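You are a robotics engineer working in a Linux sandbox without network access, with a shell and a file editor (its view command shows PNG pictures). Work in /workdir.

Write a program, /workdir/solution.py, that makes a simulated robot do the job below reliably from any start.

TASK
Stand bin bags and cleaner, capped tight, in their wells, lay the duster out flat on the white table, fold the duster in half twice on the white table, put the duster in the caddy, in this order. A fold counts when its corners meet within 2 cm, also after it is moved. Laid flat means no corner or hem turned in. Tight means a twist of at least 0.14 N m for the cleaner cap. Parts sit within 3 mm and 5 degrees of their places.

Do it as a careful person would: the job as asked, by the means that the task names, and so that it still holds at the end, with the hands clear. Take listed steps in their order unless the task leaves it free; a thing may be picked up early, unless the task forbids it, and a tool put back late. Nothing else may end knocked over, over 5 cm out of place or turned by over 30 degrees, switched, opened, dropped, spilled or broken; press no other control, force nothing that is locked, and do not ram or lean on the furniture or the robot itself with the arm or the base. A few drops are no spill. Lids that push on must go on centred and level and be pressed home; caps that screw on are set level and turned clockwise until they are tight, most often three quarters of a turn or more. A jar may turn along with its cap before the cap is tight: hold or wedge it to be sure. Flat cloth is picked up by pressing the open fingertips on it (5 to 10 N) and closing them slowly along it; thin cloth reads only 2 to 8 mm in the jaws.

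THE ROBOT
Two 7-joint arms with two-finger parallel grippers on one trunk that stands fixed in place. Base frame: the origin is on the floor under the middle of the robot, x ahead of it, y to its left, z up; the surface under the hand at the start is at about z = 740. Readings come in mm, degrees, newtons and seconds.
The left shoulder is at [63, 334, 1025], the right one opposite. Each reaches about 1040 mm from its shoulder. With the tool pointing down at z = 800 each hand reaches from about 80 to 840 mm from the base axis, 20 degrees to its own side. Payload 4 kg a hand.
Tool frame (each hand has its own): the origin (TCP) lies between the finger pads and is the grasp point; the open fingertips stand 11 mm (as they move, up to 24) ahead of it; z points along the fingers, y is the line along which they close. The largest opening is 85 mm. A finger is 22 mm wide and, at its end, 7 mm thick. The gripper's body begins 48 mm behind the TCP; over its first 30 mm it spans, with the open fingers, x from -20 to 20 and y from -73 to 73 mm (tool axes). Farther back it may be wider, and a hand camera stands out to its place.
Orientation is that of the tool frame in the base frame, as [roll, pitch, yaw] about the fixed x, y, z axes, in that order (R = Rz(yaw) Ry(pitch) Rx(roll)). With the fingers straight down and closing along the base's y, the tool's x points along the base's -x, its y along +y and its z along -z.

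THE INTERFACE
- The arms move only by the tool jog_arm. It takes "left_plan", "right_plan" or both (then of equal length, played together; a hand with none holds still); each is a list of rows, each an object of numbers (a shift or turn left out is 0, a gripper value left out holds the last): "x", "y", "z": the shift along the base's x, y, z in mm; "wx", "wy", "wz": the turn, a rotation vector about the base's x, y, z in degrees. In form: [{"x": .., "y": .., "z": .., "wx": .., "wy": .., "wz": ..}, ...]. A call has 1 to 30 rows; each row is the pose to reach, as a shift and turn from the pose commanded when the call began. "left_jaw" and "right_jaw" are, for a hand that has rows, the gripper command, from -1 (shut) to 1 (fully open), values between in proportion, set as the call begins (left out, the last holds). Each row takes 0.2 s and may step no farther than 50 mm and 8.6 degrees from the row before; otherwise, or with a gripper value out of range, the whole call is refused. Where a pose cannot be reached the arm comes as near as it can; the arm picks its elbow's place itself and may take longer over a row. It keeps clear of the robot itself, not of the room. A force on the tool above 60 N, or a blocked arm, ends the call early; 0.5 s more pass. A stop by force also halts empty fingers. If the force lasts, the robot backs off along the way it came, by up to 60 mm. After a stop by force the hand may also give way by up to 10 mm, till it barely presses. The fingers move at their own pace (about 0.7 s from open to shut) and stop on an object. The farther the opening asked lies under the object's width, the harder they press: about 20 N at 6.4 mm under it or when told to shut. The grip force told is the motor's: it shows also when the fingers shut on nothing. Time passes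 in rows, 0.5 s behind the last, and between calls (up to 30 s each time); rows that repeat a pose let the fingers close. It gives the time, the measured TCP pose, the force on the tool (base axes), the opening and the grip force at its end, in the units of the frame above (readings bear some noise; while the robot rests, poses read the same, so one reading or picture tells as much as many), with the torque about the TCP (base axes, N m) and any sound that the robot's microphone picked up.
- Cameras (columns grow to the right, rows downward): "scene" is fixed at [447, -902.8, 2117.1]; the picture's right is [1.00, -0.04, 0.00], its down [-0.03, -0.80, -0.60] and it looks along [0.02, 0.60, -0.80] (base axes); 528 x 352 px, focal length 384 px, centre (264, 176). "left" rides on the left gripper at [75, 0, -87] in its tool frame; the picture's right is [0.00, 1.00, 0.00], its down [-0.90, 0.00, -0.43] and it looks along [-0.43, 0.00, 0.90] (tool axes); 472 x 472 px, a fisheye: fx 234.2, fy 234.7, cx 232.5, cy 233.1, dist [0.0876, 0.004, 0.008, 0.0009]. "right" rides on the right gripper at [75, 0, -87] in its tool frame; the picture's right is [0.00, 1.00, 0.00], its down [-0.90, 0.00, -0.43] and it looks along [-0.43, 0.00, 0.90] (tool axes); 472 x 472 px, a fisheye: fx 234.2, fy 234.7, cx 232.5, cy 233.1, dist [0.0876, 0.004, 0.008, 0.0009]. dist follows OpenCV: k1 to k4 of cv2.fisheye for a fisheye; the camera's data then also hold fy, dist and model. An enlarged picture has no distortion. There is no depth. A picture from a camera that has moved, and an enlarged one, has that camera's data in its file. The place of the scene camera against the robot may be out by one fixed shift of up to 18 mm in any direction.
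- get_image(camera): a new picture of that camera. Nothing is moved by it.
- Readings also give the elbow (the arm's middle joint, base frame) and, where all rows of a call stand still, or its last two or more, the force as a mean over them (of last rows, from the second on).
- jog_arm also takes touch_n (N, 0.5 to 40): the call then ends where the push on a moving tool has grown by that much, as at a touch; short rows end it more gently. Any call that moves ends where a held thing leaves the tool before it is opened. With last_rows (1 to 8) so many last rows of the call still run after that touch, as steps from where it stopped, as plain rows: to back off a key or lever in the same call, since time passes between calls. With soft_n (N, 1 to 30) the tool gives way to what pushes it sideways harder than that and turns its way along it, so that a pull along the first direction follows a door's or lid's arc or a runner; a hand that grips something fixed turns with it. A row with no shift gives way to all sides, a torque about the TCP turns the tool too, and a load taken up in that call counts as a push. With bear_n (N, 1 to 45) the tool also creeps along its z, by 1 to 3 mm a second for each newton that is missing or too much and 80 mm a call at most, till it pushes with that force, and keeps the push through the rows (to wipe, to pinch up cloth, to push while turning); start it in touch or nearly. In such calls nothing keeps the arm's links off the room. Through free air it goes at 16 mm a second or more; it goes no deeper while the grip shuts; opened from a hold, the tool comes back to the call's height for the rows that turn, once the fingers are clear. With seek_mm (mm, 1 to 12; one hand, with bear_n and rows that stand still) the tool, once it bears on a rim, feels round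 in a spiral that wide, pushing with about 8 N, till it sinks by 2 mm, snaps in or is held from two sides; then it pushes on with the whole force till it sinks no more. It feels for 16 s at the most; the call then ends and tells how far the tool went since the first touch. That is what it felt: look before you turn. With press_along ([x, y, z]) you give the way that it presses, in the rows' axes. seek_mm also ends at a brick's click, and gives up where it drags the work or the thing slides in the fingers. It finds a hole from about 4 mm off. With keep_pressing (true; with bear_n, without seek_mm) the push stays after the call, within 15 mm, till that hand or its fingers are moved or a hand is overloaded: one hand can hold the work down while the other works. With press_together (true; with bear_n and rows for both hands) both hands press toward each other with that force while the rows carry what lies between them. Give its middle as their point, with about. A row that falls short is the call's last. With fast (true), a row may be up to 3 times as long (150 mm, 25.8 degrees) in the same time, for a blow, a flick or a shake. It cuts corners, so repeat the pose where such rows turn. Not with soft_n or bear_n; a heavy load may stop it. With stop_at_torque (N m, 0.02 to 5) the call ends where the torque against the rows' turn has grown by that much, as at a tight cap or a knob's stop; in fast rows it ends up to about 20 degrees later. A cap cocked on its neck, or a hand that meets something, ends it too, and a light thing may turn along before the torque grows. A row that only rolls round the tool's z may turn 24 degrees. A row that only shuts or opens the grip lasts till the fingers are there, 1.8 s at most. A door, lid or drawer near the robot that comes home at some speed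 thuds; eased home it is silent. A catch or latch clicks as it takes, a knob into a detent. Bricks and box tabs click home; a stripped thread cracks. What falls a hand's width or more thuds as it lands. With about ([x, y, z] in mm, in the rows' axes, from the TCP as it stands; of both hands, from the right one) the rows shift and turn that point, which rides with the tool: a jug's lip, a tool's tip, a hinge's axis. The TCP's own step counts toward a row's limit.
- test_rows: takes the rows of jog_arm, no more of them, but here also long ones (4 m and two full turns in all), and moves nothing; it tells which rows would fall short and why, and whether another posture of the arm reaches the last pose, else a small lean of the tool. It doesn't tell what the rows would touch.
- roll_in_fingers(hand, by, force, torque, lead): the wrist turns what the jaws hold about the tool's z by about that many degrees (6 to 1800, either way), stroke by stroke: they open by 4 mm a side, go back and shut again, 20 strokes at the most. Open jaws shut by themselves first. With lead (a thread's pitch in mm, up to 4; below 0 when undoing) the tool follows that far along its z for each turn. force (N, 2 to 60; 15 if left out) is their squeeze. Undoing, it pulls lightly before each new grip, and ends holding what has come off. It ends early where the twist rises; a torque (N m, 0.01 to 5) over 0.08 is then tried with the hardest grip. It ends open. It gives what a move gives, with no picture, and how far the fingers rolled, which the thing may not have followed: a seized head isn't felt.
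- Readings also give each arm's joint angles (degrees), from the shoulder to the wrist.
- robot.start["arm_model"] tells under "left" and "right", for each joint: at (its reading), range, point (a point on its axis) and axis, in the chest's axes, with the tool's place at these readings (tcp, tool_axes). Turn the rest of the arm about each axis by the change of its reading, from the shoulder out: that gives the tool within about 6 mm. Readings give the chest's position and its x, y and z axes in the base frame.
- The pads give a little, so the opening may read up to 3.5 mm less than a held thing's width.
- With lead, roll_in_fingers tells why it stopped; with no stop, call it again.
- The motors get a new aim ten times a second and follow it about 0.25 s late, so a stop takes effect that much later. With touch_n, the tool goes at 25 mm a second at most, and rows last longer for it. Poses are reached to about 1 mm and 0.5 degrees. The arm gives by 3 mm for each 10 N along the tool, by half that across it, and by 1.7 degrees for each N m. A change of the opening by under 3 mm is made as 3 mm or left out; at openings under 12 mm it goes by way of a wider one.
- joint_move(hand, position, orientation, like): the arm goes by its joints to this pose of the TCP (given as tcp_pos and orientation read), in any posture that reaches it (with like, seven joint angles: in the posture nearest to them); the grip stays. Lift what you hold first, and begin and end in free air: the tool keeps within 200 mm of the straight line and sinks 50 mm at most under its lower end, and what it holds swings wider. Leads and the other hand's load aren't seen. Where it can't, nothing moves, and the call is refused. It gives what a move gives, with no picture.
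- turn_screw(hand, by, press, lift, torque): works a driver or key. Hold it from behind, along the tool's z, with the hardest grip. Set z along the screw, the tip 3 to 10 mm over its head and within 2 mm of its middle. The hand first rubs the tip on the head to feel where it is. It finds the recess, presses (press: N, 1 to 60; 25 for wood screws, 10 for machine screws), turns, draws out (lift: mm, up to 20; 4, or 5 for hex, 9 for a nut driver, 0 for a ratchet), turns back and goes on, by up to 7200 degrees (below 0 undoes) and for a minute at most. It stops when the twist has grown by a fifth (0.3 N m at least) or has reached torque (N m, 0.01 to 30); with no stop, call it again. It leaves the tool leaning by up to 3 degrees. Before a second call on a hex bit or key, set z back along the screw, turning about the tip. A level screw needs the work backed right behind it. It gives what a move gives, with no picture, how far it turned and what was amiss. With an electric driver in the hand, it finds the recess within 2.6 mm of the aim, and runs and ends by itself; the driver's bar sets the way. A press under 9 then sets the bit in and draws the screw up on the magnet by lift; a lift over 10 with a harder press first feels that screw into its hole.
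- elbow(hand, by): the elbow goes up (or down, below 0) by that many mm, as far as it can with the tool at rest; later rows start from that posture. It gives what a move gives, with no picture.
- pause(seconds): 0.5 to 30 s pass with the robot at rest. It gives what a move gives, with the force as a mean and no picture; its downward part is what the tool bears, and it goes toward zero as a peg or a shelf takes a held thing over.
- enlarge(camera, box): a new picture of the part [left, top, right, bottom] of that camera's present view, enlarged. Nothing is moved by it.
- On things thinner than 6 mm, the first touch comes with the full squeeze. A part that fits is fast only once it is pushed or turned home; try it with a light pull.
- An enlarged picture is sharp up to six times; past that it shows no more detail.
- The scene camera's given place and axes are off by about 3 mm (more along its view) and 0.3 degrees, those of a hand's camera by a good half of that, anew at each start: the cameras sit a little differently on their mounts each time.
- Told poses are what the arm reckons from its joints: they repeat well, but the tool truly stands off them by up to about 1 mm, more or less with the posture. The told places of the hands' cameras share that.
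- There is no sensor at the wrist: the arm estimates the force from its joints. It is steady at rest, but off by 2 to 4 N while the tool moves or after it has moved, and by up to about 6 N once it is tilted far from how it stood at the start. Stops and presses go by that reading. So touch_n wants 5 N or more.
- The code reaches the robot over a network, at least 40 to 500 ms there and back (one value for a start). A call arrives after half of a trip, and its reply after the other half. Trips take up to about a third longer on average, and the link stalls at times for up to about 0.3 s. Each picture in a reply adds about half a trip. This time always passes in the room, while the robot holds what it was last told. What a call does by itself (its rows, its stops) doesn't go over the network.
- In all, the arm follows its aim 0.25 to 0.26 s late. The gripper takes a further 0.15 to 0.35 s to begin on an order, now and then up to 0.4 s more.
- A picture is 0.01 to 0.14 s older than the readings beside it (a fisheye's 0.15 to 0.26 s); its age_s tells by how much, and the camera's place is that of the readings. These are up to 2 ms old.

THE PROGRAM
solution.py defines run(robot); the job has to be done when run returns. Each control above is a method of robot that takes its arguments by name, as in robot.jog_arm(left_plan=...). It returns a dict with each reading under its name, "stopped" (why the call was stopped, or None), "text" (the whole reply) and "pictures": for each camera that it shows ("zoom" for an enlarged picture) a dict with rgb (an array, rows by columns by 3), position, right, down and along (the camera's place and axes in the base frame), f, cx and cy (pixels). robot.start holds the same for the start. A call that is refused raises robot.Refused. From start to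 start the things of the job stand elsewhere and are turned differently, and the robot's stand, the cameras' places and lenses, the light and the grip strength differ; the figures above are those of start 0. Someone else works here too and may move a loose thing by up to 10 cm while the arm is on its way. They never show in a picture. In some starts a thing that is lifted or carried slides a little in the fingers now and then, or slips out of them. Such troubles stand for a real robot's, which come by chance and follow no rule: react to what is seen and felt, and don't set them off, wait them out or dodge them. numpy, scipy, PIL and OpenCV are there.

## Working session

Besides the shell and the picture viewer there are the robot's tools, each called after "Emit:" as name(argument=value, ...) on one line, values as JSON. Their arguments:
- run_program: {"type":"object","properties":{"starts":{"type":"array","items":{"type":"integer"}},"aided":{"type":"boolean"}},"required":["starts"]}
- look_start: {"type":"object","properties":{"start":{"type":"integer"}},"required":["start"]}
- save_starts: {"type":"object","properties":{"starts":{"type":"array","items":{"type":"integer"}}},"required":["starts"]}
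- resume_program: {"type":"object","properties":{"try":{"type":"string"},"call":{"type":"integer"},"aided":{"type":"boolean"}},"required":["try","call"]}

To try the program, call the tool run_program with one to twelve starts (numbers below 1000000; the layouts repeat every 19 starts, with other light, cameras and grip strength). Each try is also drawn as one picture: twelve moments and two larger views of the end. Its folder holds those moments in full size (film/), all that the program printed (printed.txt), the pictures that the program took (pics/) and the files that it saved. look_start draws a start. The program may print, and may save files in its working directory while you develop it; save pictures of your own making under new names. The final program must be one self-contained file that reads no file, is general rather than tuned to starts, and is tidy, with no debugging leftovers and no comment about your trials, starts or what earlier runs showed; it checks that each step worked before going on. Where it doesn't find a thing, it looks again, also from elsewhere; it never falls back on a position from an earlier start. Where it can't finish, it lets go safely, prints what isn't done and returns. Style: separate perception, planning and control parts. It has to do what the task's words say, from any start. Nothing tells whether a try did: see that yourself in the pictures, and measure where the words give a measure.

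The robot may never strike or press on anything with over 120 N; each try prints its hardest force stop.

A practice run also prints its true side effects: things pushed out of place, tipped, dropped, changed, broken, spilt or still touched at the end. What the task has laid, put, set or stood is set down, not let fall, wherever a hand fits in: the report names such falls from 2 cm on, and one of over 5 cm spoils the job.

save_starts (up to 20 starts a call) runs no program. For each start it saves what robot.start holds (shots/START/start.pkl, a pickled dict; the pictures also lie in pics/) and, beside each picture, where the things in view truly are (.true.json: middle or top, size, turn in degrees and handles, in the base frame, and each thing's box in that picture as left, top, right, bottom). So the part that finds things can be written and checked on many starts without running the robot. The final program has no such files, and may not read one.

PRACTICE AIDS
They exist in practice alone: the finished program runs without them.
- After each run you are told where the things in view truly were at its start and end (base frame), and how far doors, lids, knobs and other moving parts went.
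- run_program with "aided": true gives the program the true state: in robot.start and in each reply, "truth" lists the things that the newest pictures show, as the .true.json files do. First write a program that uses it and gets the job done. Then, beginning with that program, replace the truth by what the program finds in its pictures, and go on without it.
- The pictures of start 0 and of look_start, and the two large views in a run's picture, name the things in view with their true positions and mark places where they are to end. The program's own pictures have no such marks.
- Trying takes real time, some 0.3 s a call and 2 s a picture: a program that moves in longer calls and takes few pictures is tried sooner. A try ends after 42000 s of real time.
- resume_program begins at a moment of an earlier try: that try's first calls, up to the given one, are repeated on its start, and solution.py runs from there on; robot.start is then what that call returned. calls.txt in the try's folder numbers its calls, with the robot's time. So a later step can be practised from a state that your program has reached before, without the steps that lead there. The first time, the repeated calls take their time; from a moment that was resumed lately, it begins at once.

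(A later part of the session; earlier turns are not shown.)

```bash
cd /workdir && cat src/a_geometry.py src/e_planning.py
```

```text
"""Pack the cleaning caddy: bin bags, capped cleaner, and the duster laid out and folded twice.

Parts: geometry, perception (pictures to places), planning (places to poses),
control (poses to robot calls) and the job itself.  Lengths are mm, angles degrees.
"""
import math
from dataclasses import dataclass, field, replace
from functools import cached_property
from itertools import product

import cv2
import numpy as np
from scipy import ndimage, optimize, signal
from scipy.spatial.transform import Rotation

# ======================================================================
# Geometry
# ======================================================================

HANDS = ("left", "right")
TABLE_Z = 740.0
TABLE_SIZE = np.array([580.0, 1200.0])
FINGERS_DOWN = np.diag([-1.0, 1.0, -1.0])
PIXEL_SHIFT = -0.5


def vec(*values):
    return np.array(values, float)


def at_height(point, z):
    return vec(point[0], point[1], z)


def norm(v):
    return float(np.linalg.norm(v))


def unit(v):
    return np.asarray(v, float) / max(norm(v), 1e-9)


def heading(v):
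    return math.degrees(math.atan2(v[1], v[0]))


def direction(angle):
    return vec(math.cos(math.radians(angle)), math.sin(math.radians(angle)))


def wrap(angle, period=360.0):
    return (angle + period / 2) % period - period / 2


def cross2(a, b):
    return a[0] * b[1] - a[1] * b[0]


def left_of(v):
    return vec(-v[1], v[0])


def turn_matrix(rotvec):
    return Rotation.from_rotvec(rotvec, degrees=True).as_matrix()


def turn_between(start, end):
    return Rotation.from_matrix(end @ start.T).as_rotvec(degrees=True)


@dataclass
class Pose:
    """A tool pose: fingers down, turned by `yaw`, their tips then swung out by `lean` (x, y)."""
    point: np.ndarray
    yaw: float
    lean: np.ndarray = field(default_factory=lambda: np.zeros(2))

    @property
    def axes(self):
        swing = turn_matrix([self.lean[1], -self.lean[0], 0.0])
        return swing @ turn_matrix([0.0, 0.0, self.yaw]) @ FINGERS_DOWN

    def shifted(self, x=0.0, y=0.0, z=0.0):
        return replace(self, point=self.point + vec(x, y, z))

    def at(self, z):
        return replace(self, point=at_height(self.point, z))

    def backed(self, distance):
        return replace(self, point=self.point - self.axes[:, 2] * distance)

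    def toward(self, other, share):
        return Pose(self.point + (other.point - self.point) * share,
                    self.yaw + (other.yaw - self.yaw) * share,
                    self.lean + (other.lean - self.lean) * share)

    @staticmethod
    def from_axes(point, axes, yaw_near):
        along = axes[:, 2]
        lean = unit(along[:2]) * math.degrees(math.acos(np.clip(-along[2], -1, 1)))
        level = turn_matrix([-lean[1], lean[0], 0.0]) @ axes
        return Pose(point, yaw_near + wrap(heading(level[:, 1]) - 90 - yaw_near), lean)


class Camera:
    """Projection of one picture, pinhole or fisheye."""

    def __init__(self, data):
        self.rgb = data.get("rgb")
        self.position = np.asarray(data["position"], float)
        self.axes = np.array([data["right"], data["down"], data["along"]], float)
        self.focal = vec(data["f"], data.get("fy", data["f"]))
        self.centre = vec(data["cx"], data["cy"])
        self.dist = np.asarray(data["dist"], float) if data.get("model") == "fisheye" else None

    def _fisheye_radius(self, angle):
        return angle * (1 + sum(k * angle ** (2 * i + 2) for i, k in enumerate(self.dist)))

    def project(self, points):
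        local = (np.asarray(points, float) - self.position) @ self.axes.T
        if self.dist is None:
            scale = 1 / np.maximum(local[..., 2], 1e-6)
        else:
            radius = np.hypot(local[..., 0], local[..., 1]) + 1e-9
            scale = self._fisheye_radius(np.arctan2(radius, local[..., 2])) / radius
        return self.centre + self.focal * local[..., :2] * scale[..., None] + PIXEL_SHIFT

    def slide(self, point, z):
        """The place at height z that lies on the same line of sight as `point`."""
        ray = np.asarray(point, float) - self.position
        return self.position + ray * ((z - self.position[2]) / ray[..., 2:3])


# ======================================================================
# Planning
# ======================================================================

SHOULDERS = {"left": vec(60, 330, 1025), "right": vec(60, -330, 1025)}
UPPER_ARM, FOREARM, WRIST_TO_TCP = 421.0, 314.0, 310.0
CAMERA_ON_TOOL = vec(75, 0, -87)


def other(hand):
    return HANDS[hand == "left"]


def outward(hand, point):
    return unit(np.asarray(point)[:2] - SHOULDERS[hand][:2])


def easy_yaw(hand, point):
    """The yaw at which the last wrist joint is in the middle of its range."""
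    return 180 + heading(outward(hand, point))


def yaw_closing_along(hand, point, line, then_turn=0.0):
    """The yaw that shuts the fingers along `line` and leaves the wrist room for a later turn."""
    middle = easy_yaw(hand, point) - then_turn / 2
    return middle + wrap(heading(line) - 90 - middle, 180)


def comfortable(hand, pose):
    """Whether the arm, elbow up, reaches the pose with its elbow and wrist clear of their ends."""
    along = pose.axes[:, 2]
    reach = pose.point - WRIST_TO_TCP * along - SHOULDERS[hand]
    span = norm(reach)
    if not 278 < span < 724:
        return False
    pitch = (math.atan2(reach[2], norm(reach[:2]))
             - math.acos((FOREARM ** 2 + span ** 2 - UPPER_ARM ** 2) / (2 * FOREARM * span)))
    forearm = np.append(unit(reach[:2]) * math.cos(pitch), math.sin(pitch))
    return forearm @ along > math.cos(math.radians(108))


def within_reach(hand, pose):
    """The pose, leaning as little as it must for the arm to reach it."""
    out = outward(hand, pose.point)
    near = norm(pose.point[:2] - SHOULDERS[hand][:2]) < 300 and pose.point[2] < 900
    for extra in range(80):
        leaning = replace(pose, lean=pose.lean + out * (-extra if near else extra))
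        if comfortable(hand, leaning):
            return leaning
    return pose


def strain(hand, pose):
    """How much more than the pose asks the hand has to lean to get there."""
    reached = within_reach(hand, pose)
    return norm(reached.lean - pose.lean) if comfortable(hand, reached) else 90.0


def tips_ahead(opening):
    return float(np.interp(opening, (20, 32, 45, 60, 70, 85), (24, 23.3, 22, 19, 16.5, 11)))


def tips_pose(hand, tips, yaw, lean=(0, 0), opening=0.0):
    """The pose that has the middle of the fingertips at `tips`."""
    pose = Pose(tips, yaw, vec(*lean))
    lean = within_reach(hand, pose.backed(tips_ahead(opening))).lean
    return replace(pose, lean=lean).backed(tips_ahead(opening))


def viewing_pose(hand, target, distance, yaw=180.0):
    """A pose whose camera sees `target` from `distance` above, well clear of the fingers."""
    pose = Pose(np.asarray(target, float), yaw)
    for _ in range(4):
        point = target - pose.axes @ (CAMERA_ON_TOOL + vec(0, 0, distance))
        pose = within_reach(hand, Pose(point, yaw, pose.lean * 0.5))
    return pose


def overhead_pose(hand, target, distance):
    """A viewing pose with the camera turned to the robot's side of the hand if the target is near the shoulder."""
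    near = norm(target[:2] - SHOULDERS[hand][:2]) < 330
    return viewing_pose(hand, target, distance, easy_yaw(hand, target) + 140 if near else 180.0)


def slanting_pose(hand, target, way, distance):
    """A pose whose camera looks at `target` along the heading `way`, halfway between level and straight down."""
    easy = easy_yaw(hand, target)
    pose = Pose(target, easy + wrap(way - easy), direction(way) * 45)
    return replace(pose, point=target - pose.axes @ (CAMERA_ON_TOOL + vec(0, 0, distance)))


def rows_needed(start, end, step):
    return math.ceil(max(norm(end.point - start.point) / step, norm(turn_between(start.axes, end.axes)) / 8,
                         abs(end.yaw - start.yaw) / 8, 0.1) - 1e-6)


def plan_rows(starts, goals, steps):
    """Poses, one list a hand and all equally long, that run through the goals in even steps."""
    rows = {hand: [pose] for hand, pose in starts.items()}

    def parts(ends, step):
        begins = {hand: rows[hand][-1] for hand in ends}
        count = max(rows_needed(begins[hand], end, step) for hand, end in ends.items())
        return [{hand: begins[hand].toward(end, (i + 1) / count) for hand, end in ends.items()} for i in range(count)]

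    def reachable(poses):
        return {hand: within_reach(hand, pose) for hand, pose in poses.items()}

    for index, step in enumerate(steps):
        for part in parts(reachable({hand: way[min(index, len(way) - 1)] for hand, way in goals.items()}), step):
            for row in parts(reachable(part), 49):
                for hand, pose in row.items():
                    rows[hand].append(pose)
    return rows


@dataclass(frozen=True)
class Hold:
    """How a thing is held from above: how far its foot hangs below the TCP, and how wide it is there."""
    thing: Round
    hang: float
    width: float


HOLDS = {hold.thing: hold for hold in (Hold(ROLL, 98, 36), Hold(BOTTLE, 102, 50), Hold(CAP, 26, 34),
                                       Hold(CAPPED, 150, 34))}
FALLEN_GRIP_Z = TABLE_Z + 27
HAND_ROOM = 120.0


def side_hold(top):
    """The left hand's pose round a standing bottle, its camera uppermost and clear of the cap."""
    return Pose(at_height(top + vec(0, 3, 0), TABLE_Z + 40), 90.0, vec(0, -75))


def hand_outline(opening):
    """Points on the outside of the hand, in its tool frame."""
    half = opening / 2
    parts = [((-11, 11), (-half - 14, half + 14), (-24, 0)),
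             ((-20, 20), (-half - 32, half + 32), (20, 50)),
             ((-20, 20), (-70, -35, 35, 70), (60, 90)),
             ((-55, 0, 50, 100), (-17, 17), (85, 120)),
             ((-40, 0, 40, 80), (-48, 0, 48), (145,))]
    return np.array([(x, y, -behind) for xs, ys, behinds in parts for x in xs for y in ys for behind in behinds])


def clearance(pose, opening, standing, caddy):
    """How near the hand comes to the caddy and to the things, {thing: middle of its top}; below 0 it meets one."""
    points = pose.point + hand_outline(opening) @ pose.axes.T
    gaps = [np.hypot(caddy.gap(points), np.maximum(points[:, 2] - WELL_RIM_Z, 0))]
    for thing, top in standing.items():
        aside = np.linalg.norm(points[:, :2] - top[:2], axis=1) - thing.radius
        gaps.append(np.maximum(aside, points[:, 2] - top[2]) - 4)
    return float(np.min(gaps))


def clearest_grasp(hand, point, opening, standing, caddy):
    """The upright pose at the point that keeps the hand clear with the least turn of the wrist."""
    poses = [Pose(point, 180.0 + turn) for turn in range(-135, 136, 15)]
    return max(poses, key=lambda pose: min(clearance(pose, opening, standing, caddy), 25)
               - abs(pose.yaw - easy_yaw(hand, point)) / 40)


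def least_heights(poses, outline, margin, standing, caddy):
    """For poses at height 0, how high the TCP must be for the outline to pass over what is within `margin` of it."""
    parts = np.array([pose.point + outline @ pose.axes.T for pose in poses])
    under = np.where(caddy.gap(parts) < margin, WELL_RIM_Z, TABLE_Z)
    for thing, top in standing.items():
        near = np.linalg.norm(parts[..., :2] - top[:2], axis=-1) < thing.radius + margin
        under[near] = np.maximum(under[near], top[2] + margin - 10)
    return (under - parts[..., 2]).max(1) + 20


def low_way(stops, load, standing, caddy):
    """Poses from stop to stop that take the hand and its load just over what is on the way."""
    foot = np.array([np.append(direction(angle) * load.thing.radius * share, load.hang)
                     for angle in range(0, 360, 30) for share in (0.5, 1)])
    poses = [start.toward(end, share).at(0) for start, end in zip(stops, stops[1:])
             for share in np.linspace(0, 1, 4 * rows_needed(start, end, 30), endpoint=False)] + [stops[-1].at(0)]
    least = np.maximum(least_heights(poses, hand_outline(load.width), 25, standing, caddy),
                       least_heights(poses, foot, 10, standing, caddy))
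    heights = np.concatenate([stops[0].point[2:], ndimage.maximum_filter1d(least, 9)[::4], stops[-1].point[2:]])
    heights = np.minimum(np.maximum.accumulate(heights), np.maximum.accumulate(heights[::-1])[::-1])
    return [pose.at(height) for pose, height in zip(poses[::4], heights[1:])] + stops[-1:]


def carrying_way(start, end, load, standing, table, caddy):
    """The straight way; or, to a place on the table, one round the caddy's near side if it lifts the load less."""
    def lift(pose):
        return pose.point[2] - load.hang - TABLE_Z

    lanes = table.low[0] + np.arange(122, 73, -8) if lift(end) < 20 else ()
    detours = [[]] + [[pose.shifted(x - pose.point[0]) for pose in (start, end)] for x in lanes]
    return min((low_way([start, *detour, end], load, standing, caddy) for detour in detours),
               key=lambda way: sum(lift(pose) ** 2 for pose in way))


def fallen_grip(thing, middle, axis, standing, caddy):
    """How far along and aside of a lying thing's middle the hand has most room between the walls and the things."""
    def worth(grip):
        along, aside = grip
        swept = [middle[:2] + axis[:2] * (along + edge) + left_of(axis) * offset
                 for edge, side in product((-11, 11), (1, -1))
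                 for offset in np.linspace(side * thing.radius, side * (thing.radius + 19) + aside, 12)]
        point = at_height(middle[:2] + axis[:2] * along + left_of(axis) * aside, FALLEN_GRIP_Z)
        gap = max(clearance(Pose(point, heading(axis) + flip), 2 * thing.radius + 24, standing, caddy)
                  for flip in (0, 180))
        return np.minimum(caddy.room(swept), 3).mean() + min(gap, 0) / 10 - abs(along) / 400 - abs(aside) / 120

    return max(product(np.linspace(-0.3, 0.3, 5) * thing.height, (-10, -5, 0, 5, 10)), key=worth)


def tipping_site(table, caddy, standing):
    """The place on the table where the right hand has most room to lean to both sides over a fallen thing."""
    def room(spot):
        poses = [Pose(at_height(spot + vec(0, aside), FALLEN_GRIP_Z), yaw, vec(0, lean)).backed(back)
                 for aside, yaw, lean, back in product((-30, 30), (90, 270), range(-45, 46, 15), (12, 40, 70))]
        return min(min(clearance(pose, 70, standing, caddy), 20) - strain("right", pose) / 4 for pose in poses)

    spots = [vec(x, caddy.middle[1] + y) for y in range(300, -121, -60)
             for x in (max(table.low[0] + 110, 420), table.low[0] + 80)]
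    return max((spot for spot in spots if caddy.gap(spot) > 70), key=room)


def free_spot(wanted, table, caddy, standing):
    """The place on the table nearest to `wanted` that leaves the hand and its camera room."""
    spots = wanted + np.mgrid[-200:201:10, -200:201:10].reshape(2, -1).T
    free = table.holds(spots, 60) & (caddy.gap(spots) > 70)
    for top in standing.values():
        free &= np.linalg.norm(spots - top[:2], axis=1) > HAND_ROOM + 20
    return spots[np.argmin(np.linalg.norm(spots - wanted, axis=1) + 1e4 * ~free)]
```

```bash
cd /workdir && cat src/b_vision.py
```

```text
# ======================================================================
# Perception
# ======================================================================

class TopView:
    """Pictures from one viewpoint, redrawn as seen from straight above on the level z.

    Rows run along x and columns along y; later pictures cover earlier ones.
    """

    def __init__(self, cameras, centre, half, z, step):
        self.camera, self.z, self.step = cameras[0], z, step
        half = np.broadcast_to(np.asarray(half, float), 2)
        self.origin = np.asarray(centre, float)[:2] - half
        rows, columns = np.mgrid[:int(2 * half[0] / step), :int(2 * half[1] / step)]
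        self.places = np.dstack([self.origin[0] + rows * step, self.origin[1] + columns * step,
                                 np.full(rows.shape, z)])
        self.rgb = np.ones(rows.shape + (3,), np.float32)
        self.seen = np.zeros(rows.shape, bool)
        for camera in cameras:
            pixels = camera.project(self.places).astype(np.float32)
            last = vec(*camera.rgb.shape[1::-1]) - 1
            margin = np.minimum(pixels, last - pixels).min(-1)
            share = np.where(self.seen, np.clip((margin - 2) / 12, 0, 1), margin > 0)[..., None]
            drawn = cv2.remap(camera.rgb.astype(np.float32), pixels[..., 0], pixels[..., 1], cv2.INTER_CUBIC,
                              borderMode=cv2.BORDER_REPLICATE)
            self.rgb += (share * (drawn.clip(1, 255) - self.rgb)).astype(np.float32)
            self.seen |= margin > 0

    def place(self, cell):
        return self.origin + np.asarray(cell, float) * self.step

    def cell(self, place):
        return (np.asarray(place, float)[..., :2] - self.origin) / self.step

    def sample(self, image, places):
        cells = np.moveaxis(self.cell(places), -1, 0)
        return ndimage.map_coordinates(np.asarray(image, np.float32), cells, order=1, mode="nearest")

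    def disc(self, diameter):
        size = int(diameter / self.step) | 1
        return cv2.getStructuringElement(cv2.MORPH_ELLIPSE, (size, size))

    def morph(self, image, operation, diameter):
        if image.dtype == bool:
            return cv2.morphologyEx(image.astype(np.uint8), operation, self.disc(diameter)) > 0
        return cv2.morphologyEx(image, operation, self.disc(diameter))

    def blur(self, image, sigma):
        return cv2.GaussianBlur(np.asarray(image, np.float32), (0, 0), sigma / self.step)

    def outline_of(self, mask):
        contours, _ = cv2.findContours(mask.astype(np.uint8), cv2.RETR_EXTERNAL, cv2.CHAIN_APPROX_NONE)
        return self.place(max(contours, key=len)[:, 0, ::-1]) if contours else np.zeros((0, 2))


def largest_patch(mask):
    labels, count = ndimage.label(mask)
    if not count:
        return mask
    return ndimage.binary_fill_holes(labels == 1 + np.argmax(np.bincount(labels.ravel())[1:]))


def colour_gains(rgb):
    """The factors that take out the colour cast which the brightest grey parts of a picture show."""
    pixels = rgb.reshape(-1, 3)[::7].astype(float)
    grey = pixels[pixels.min(1) > 0.7 * pixels.max(1)]
    white = grey[grey.sum(1) >= np.percentile(grey.sum(1), 70)].mean(0)
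    return (white.mean() / white).astype(np.float32)


def ramp(values, low, high):
    return np.clip((values - low) / (high - low), 0, 1)


def colour_shares(rgb):
    """How much each pixel is of the caddy's blue, of the cleaner's teal, and black."""
    red, green, blue = np.moveaxis(rgb.astype(np.float32), -1, 0)
    blueness = ramp(np.minimum(blue - red, 2.5 * (blue - green)) / (blue + 10), 0.12, 0.24)
    teal = ramp((green - red) / (green + 10), 0.05, 0.2) * ramp((green - blue) / (green + 10), 0.0, 0.05)
    teal *= ramp((blue - red) / (green + 10), -0.02, 0.04)
    black = ramp(green / np.percentile(green, 85), 0.6, 0.4) * (1 - blueness) * (1 - teal)
    return {"blue": blueness, "teal": teal, "black": black}


# ----------------------------------------------------------------------
# Table and caddy
# ----------------------------------------------------------------------

@dataclass
class Table:
    """The white table's top, from its near right corner `low` to its far left corner `high`."""
    low: np.ndarray
    high: np.ndarray

    def holds(self, places, margin=0.0):
        places = np.asarray(places)[..., :2]
        return ((places > self.low + margin) & (places < self.high - margin)).all(-1)

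    @property
    def with_neighbour(self):
        """The top together with the nearest strip of the table to its right, onto which a thing can roll."""
        return Table(self.low - vec(0, 90), self.high)


def find_table(camera):
    """The table, from a picture of its near and left edges; None if they do not show."""
    view = TopView([camera], (370, 400), (230, 400), TABLE_Z, 2.0)
    light = np.log(view.blur(view.rgb.mean(-1), 1.5) + 10)
    grey = view.blur(view.rgb[..., 2], 2) > 0.7 * view.blur(view.rgb[..., 1], 2) - 3
    usable = view.morph(view.seen & grey, cv2.MORPH_ERODE, 16)
    usable[:6] = usable[-6:] = usable[:, :6] = usable[:, -6:] = False

    def edges(light, usable, sign):
        light = ndimage.uniform_filter1d(light, 7, axis=1)
        rise = np.roll(light, -1, axis=0) - np.roll(light, 1, axis=0)
        step = rise - (np.roll(rise, 4, axis=0) + np.roll(rise, -4, axis=0)) / 2
        sharp = np.tanh(np.minimum(np.abs(rise), np.abs(step)) / 0.04) * usable * np.where(rise * sign > 0, 1, 0.55)
        share = sharp.sum(1) / np.maximum(usable.sum(1), 0.6 * usable.shape[1])
        rising = np.where(share > 0.62, (np.abs(rise) * usable).sum(1), 0)
        return np.flatnonzero((rising > 0) & (rising == ndimage.maximum_filter1d(rising, 21)))

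    middle = slice(0, int(view.cell(vec(0, 480))[1]))
    near = edges(light[:, middle], usable[:, middle], 1)
    if not len(near):
        return None
    top = slice(near[-1] + 5, near[-1] + 130)
    left = edges(light[top].T, usable[top].T, -1)
    left = left[left > middle.stop]
    if not len(left):
        return None
    corner = view.place((near[-1], left[0]))
    return Table(corner - vec(0, TABLE_SIZE[1]), corner + vec(TABLE_SIZE[0], 0))


def find_left_edge(camera, near):
    """The y of the table's left edge, from a close view of it from straight above."""
    view = TopView([camera], near, (70, 10), TABLE_Z, 0.5)
    rise = np.abs(np.gradient(np.log(view.blur(view.rgb.mean(-1), 1) + 10), axis=1))
    return view.place((0, np.median(rise, axis=0).argmax()))[1]


CADDY_SIZE = vec(220, 300)
TRAY_SIDE = 214.0
CADDY_RIM_Z = TABLE_Z + 30
WELL_RIM_Z = TABLE_Z + 45
CADDY_FLOOR_Z = TABLE_Z + 4


@dataclass
class Caddy:
    """The caddy's middle, the way from its wells to its tray, and how large it showed against its true size."""
    middle: np.ndarray
    to_tray: np.ndarray
    scale: float

    def place(self, across, along):
        return self.middle + vec(self.to_tray[1], -self.to_tray[0]) * across + self.to_tray * along

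    def _offsets(self, places, origin):
        offset = np.asarray(places)[..., :2] - origin
        return np.abs(np.stack([offset @ left_of(self.to_tray), offset @ self.to_tray], -1))

    def gap(self, places):
        """How far the places lie outside the caddy's walls."""
        return np.linalg.norm(np.maximum(self._offsets(places, self.middle) - CADDY_SIZE / 2, 0), axis=-1)

    def room(self, places):
        """How far the places lie from the walls, outside the caddy or in its tray."""
        return np.maximum(self.gap(places), TRAY_SIDE / 2 - self._offsets(places, self.tray).max(-1))

    @property
    def tray(self):
        return self.place(0, 40)


def blue_patch(cameras, table):
    """The outline of the largest blue patch over the table, at the height of the caddy's rim."""
    view = TopView(cameras, (table.low + table.high) / 2, TABLE_SIZE / 2, CADDY_RIM_Z, 1.5)
    mask = view.morph((colour_shares(view.rgb)["blue"] > 0.5) & view.seen, cv2.MORPH_OPEN, 4)
    outline = view.outline_of(largest_patch(view.morph(mask, cv2.MORPH_CLOSE, 12)))
    return outline if len(outline) > 200 else None


def fit_caddy(outline):
    """The caddy, if the outline is that of its whole rim; the wells are taken to be to the right."""
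    middle, sides, angle = cv2.minAreaRect(outline.astype(np.float32))
    size = np.sort(sides) + 1.25
    scale = size.sum() / CADDY_SIZE.sum()
    if abs(scale - 1) > 0.055 or np.abs(size / scale - CADDY_SIZE).max() > 4:
        return None
    lengthwise = direction(angle + (90 if sides[1] > sides[0] else 0))
    return Caddy(vec(*middle), lengthwise * np.sign(lengthwise[1]), float(scale))


# ----------------------------------------------------------------------
# Round things
# ----------------------------------------------------------------------

@dataclass(frozen=True)
class Round:
    """A round thing.

    `rims` are the radii of the circles on its top, whose edge has the colour `top`, if any.
    Its side has the colour `side` at the `marked` heights and not at the `plain` ones.
    """
    name: str
    radius: float
    height: float
    rims: tuple
    top: str
    side: str = ""
    marked: tuple = ()
    plain: tuple = ()


ROLL = Round("bin bag roll", 18.0, 120.0, (17.8,), "black", "black", (8, 30, 53, 97, 113), (66, 84))
BOTTLE = Round("cleaner bottle", 25.0, 140.0, (3.5, 11.5, 12.5), "", "teal", (51, 96.5), (20, 36, 112))
CAP = Round("cleaner cap", 17.0, 21.0, (17.0,), "teal", "teal", (4, 17))
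CAPPED = replace(BOTTLE, name="capped cleaner", height=147.0, rims=CAP.rims, top=CAP.top)
SMALL_WELL = Round("small well", 23.0, 45.0, (20.8, 22.6), "blue")
LARGE_WELL = Round("large well", 30.0, 45.0, (25.8, 28.0, 29.9), "blue")
WELL_PLACES = {SMALL_WELL: (-56, -112), LARGE_WELL: (52, -112)}


class SideView:
    """One picture's colours, for asking where on the table a round thing shows."""

    def __init__(self, camera, table):
        self.camera, self.table = camera, table.with_neighbour
        self.shares = colour_shares(camera.rgb)

    def _sample(self, colour, points, against_table):
        pixels = self.camera.project(points)
        share = ndimage.map_coordinates(self.shares[colour], np.moveaxis(pixels[..., ::-1], -1, 0), order=1)
        if colour == "black" and against_table:
            share *= self.table.holds(self.camera.slide(points, TABLE_Z), 3)
        return share

    def match(self, thing, feet, axis):
        """From 0 to 1, how like the thing the picture is where it would run from `feet` along `axis`.

        In the caddy its side mirrors the blue, so its top alone counts too, though for less.
        """
        front = self.camera.position - feet
        front -= np.outer(front @ axis, axis)
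        front /= np.linalg.norm(front, axis=1, keepdims=True) + 1e-9
        side = np.cross(axis, front)

        def share(height, offsets, against_table=True):
            return np.mean([self._sample(thing.side, feet + axis * height + front * ahead + side * aside,
                                         against_table) for ahead, aside in offsets], axis=0)

        def facing(height):
            return share(height, [direction(angle) * thing.radius for angle in (-50, -17, 17, 50)],
                         against_table=height * axis[2] < 20)

        beside = [(0, -thing.radius - 7), (0, thing.radius + 7)]
        marks = [facing(height) - 0.7 * share(height, beside) for height in thing.marked]
        plain = np.mean([facing(height) for height in thing.plain or (-6, thing.height + 6)], axis=0)
        top_alone = 0
        if thing.top and axis[2]:
            top = share(thing.height, product((-10, 0, 10), repeat=2))
            behind = share(thing.height, [(-thing.radius - 7, 0)])
            top_alone = top - behind - share(thing.height, beside)
            if thing is CAP:
                marks, plain = marks + [top], behind + share(0, [(thing.radius + 7, 0)])
        return np.maximum((np.min(marks, axis=0) + np.mean(marks, axis=0)) / 2 - 0.6 * plain, 0.45 * top_alone)


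def level_axes(angles):
    return [np.append(direction(angle), 0) for angle in angles]


def likely_places(views, thing, low, high, axes=((0, 0, 1),), step=3.0):
    """(match, middle, axis) of the places between two corners that look most like the thing."""
    grid = np.mgrid[low[0]:high[0]:step, low[1]:high[1]:step].reshape(2, -1).T
    found = []
    for axis in np.asarray(axes, float):
        height = thing.height / 2 if axis[2] else thing.radius
        middles = np.column_stack([grid, np.full(len(grid), TABLE_Z + height)])
        matches = np.array([view.match(thing, middles - axis * thing.height / 2, axis) for view in views])
        match = (np.sort(matches, axis=0)[-2:].mean(0)).clip(0)
        for _ in range(3):
            best = match.argmax()
            found.append((float(match[best]), middles[best], axis))
            match[np.linalg.norm(grid - grid[best], axis=1) < 30] = 0
    return sorted(found, key=lambda place: -place[0])


def circles(middle, radii):
    return middle + np.array([direction(angle) for angle in range(0, 360, 10)]) * radii[:, None, None]


def find_rims(camera, thing, near, reach):
    """The middle of the thing's top within `reach` of `near`, and from 0 to 1 how clearly it shows."""
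    outer = max(thing.rims) + 2
    view = TopView([camera], near, reach + outer, near[2], 0.25)
    slope_x, slope_y = np.gradient(np.log(view.blur(view.rgb[..., 0], 0.3) + 10))
    slope = (slope_x + 1j * slope_y) * view.seen
    edges = slope ** 2 / (np.abs(slope) ** 2 + 0.007 ** 2)
    half = int(outer / view.step)
    x, y = np.mgrid[-half:half + 1, -half:half + 1] * view.step
    within = np.linalg.norm(view.places[..., :2] - near[:2], axis=-1) <= reach

    def scores(scale):
        rings = sum(np.exp(-0.5 * ((np.hypot(x, y) - radius * scale) / 0.25) ** 2) for radius in thing.rims)
        return within * signal.fftconvolve(edges, rings / rings.sum() * np.exp(-2j * np.arctan2(y, x)), "same").real

    score = max(map(scores, np.linspace(0.965, 1.035, 7)), key=np.max)
    peak = np.unravel_index(score.argmax(), score.shape)
    if score[peak] <= 0:
        return near, 0.0
    labels, _ = ndimage.label(score > 0.85 * score[peak])
    middle = view.place(ndimage.center_of_mass(score * (labels == labels[peak])))
    rims = circles(middle, np.append(max(thing.rims) - vec(0.4, 0.9, 1.4), min(thing.rims) - 0.4))
    shares = {colour: view.sample(share, rims).mean(1).max() for colour, share in colour_shares(view.rgb).items()}
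    fits = shares[thing.top] > 0.4 if thing.top else shares["blue"] + shares["teal"] < 0.4
    return at_height(middle, near[2]), float(score[peak] * fits)


def shows_hollow(camera, top):
    """Whether the cap, seen from straight above, shows the ring of its inner wall instead of a plain top."""
    view = TopView([camera], top, CAP.radius, top[2], 0.25)
    light = view.sample(view.blur(view.rgb.mean(-1), 0.4), circles(top[:2], np.arange(8, 15.1, 0.5)))
    return np.percentile(light.min(0) / light.max(0), 75) < 0.72
```

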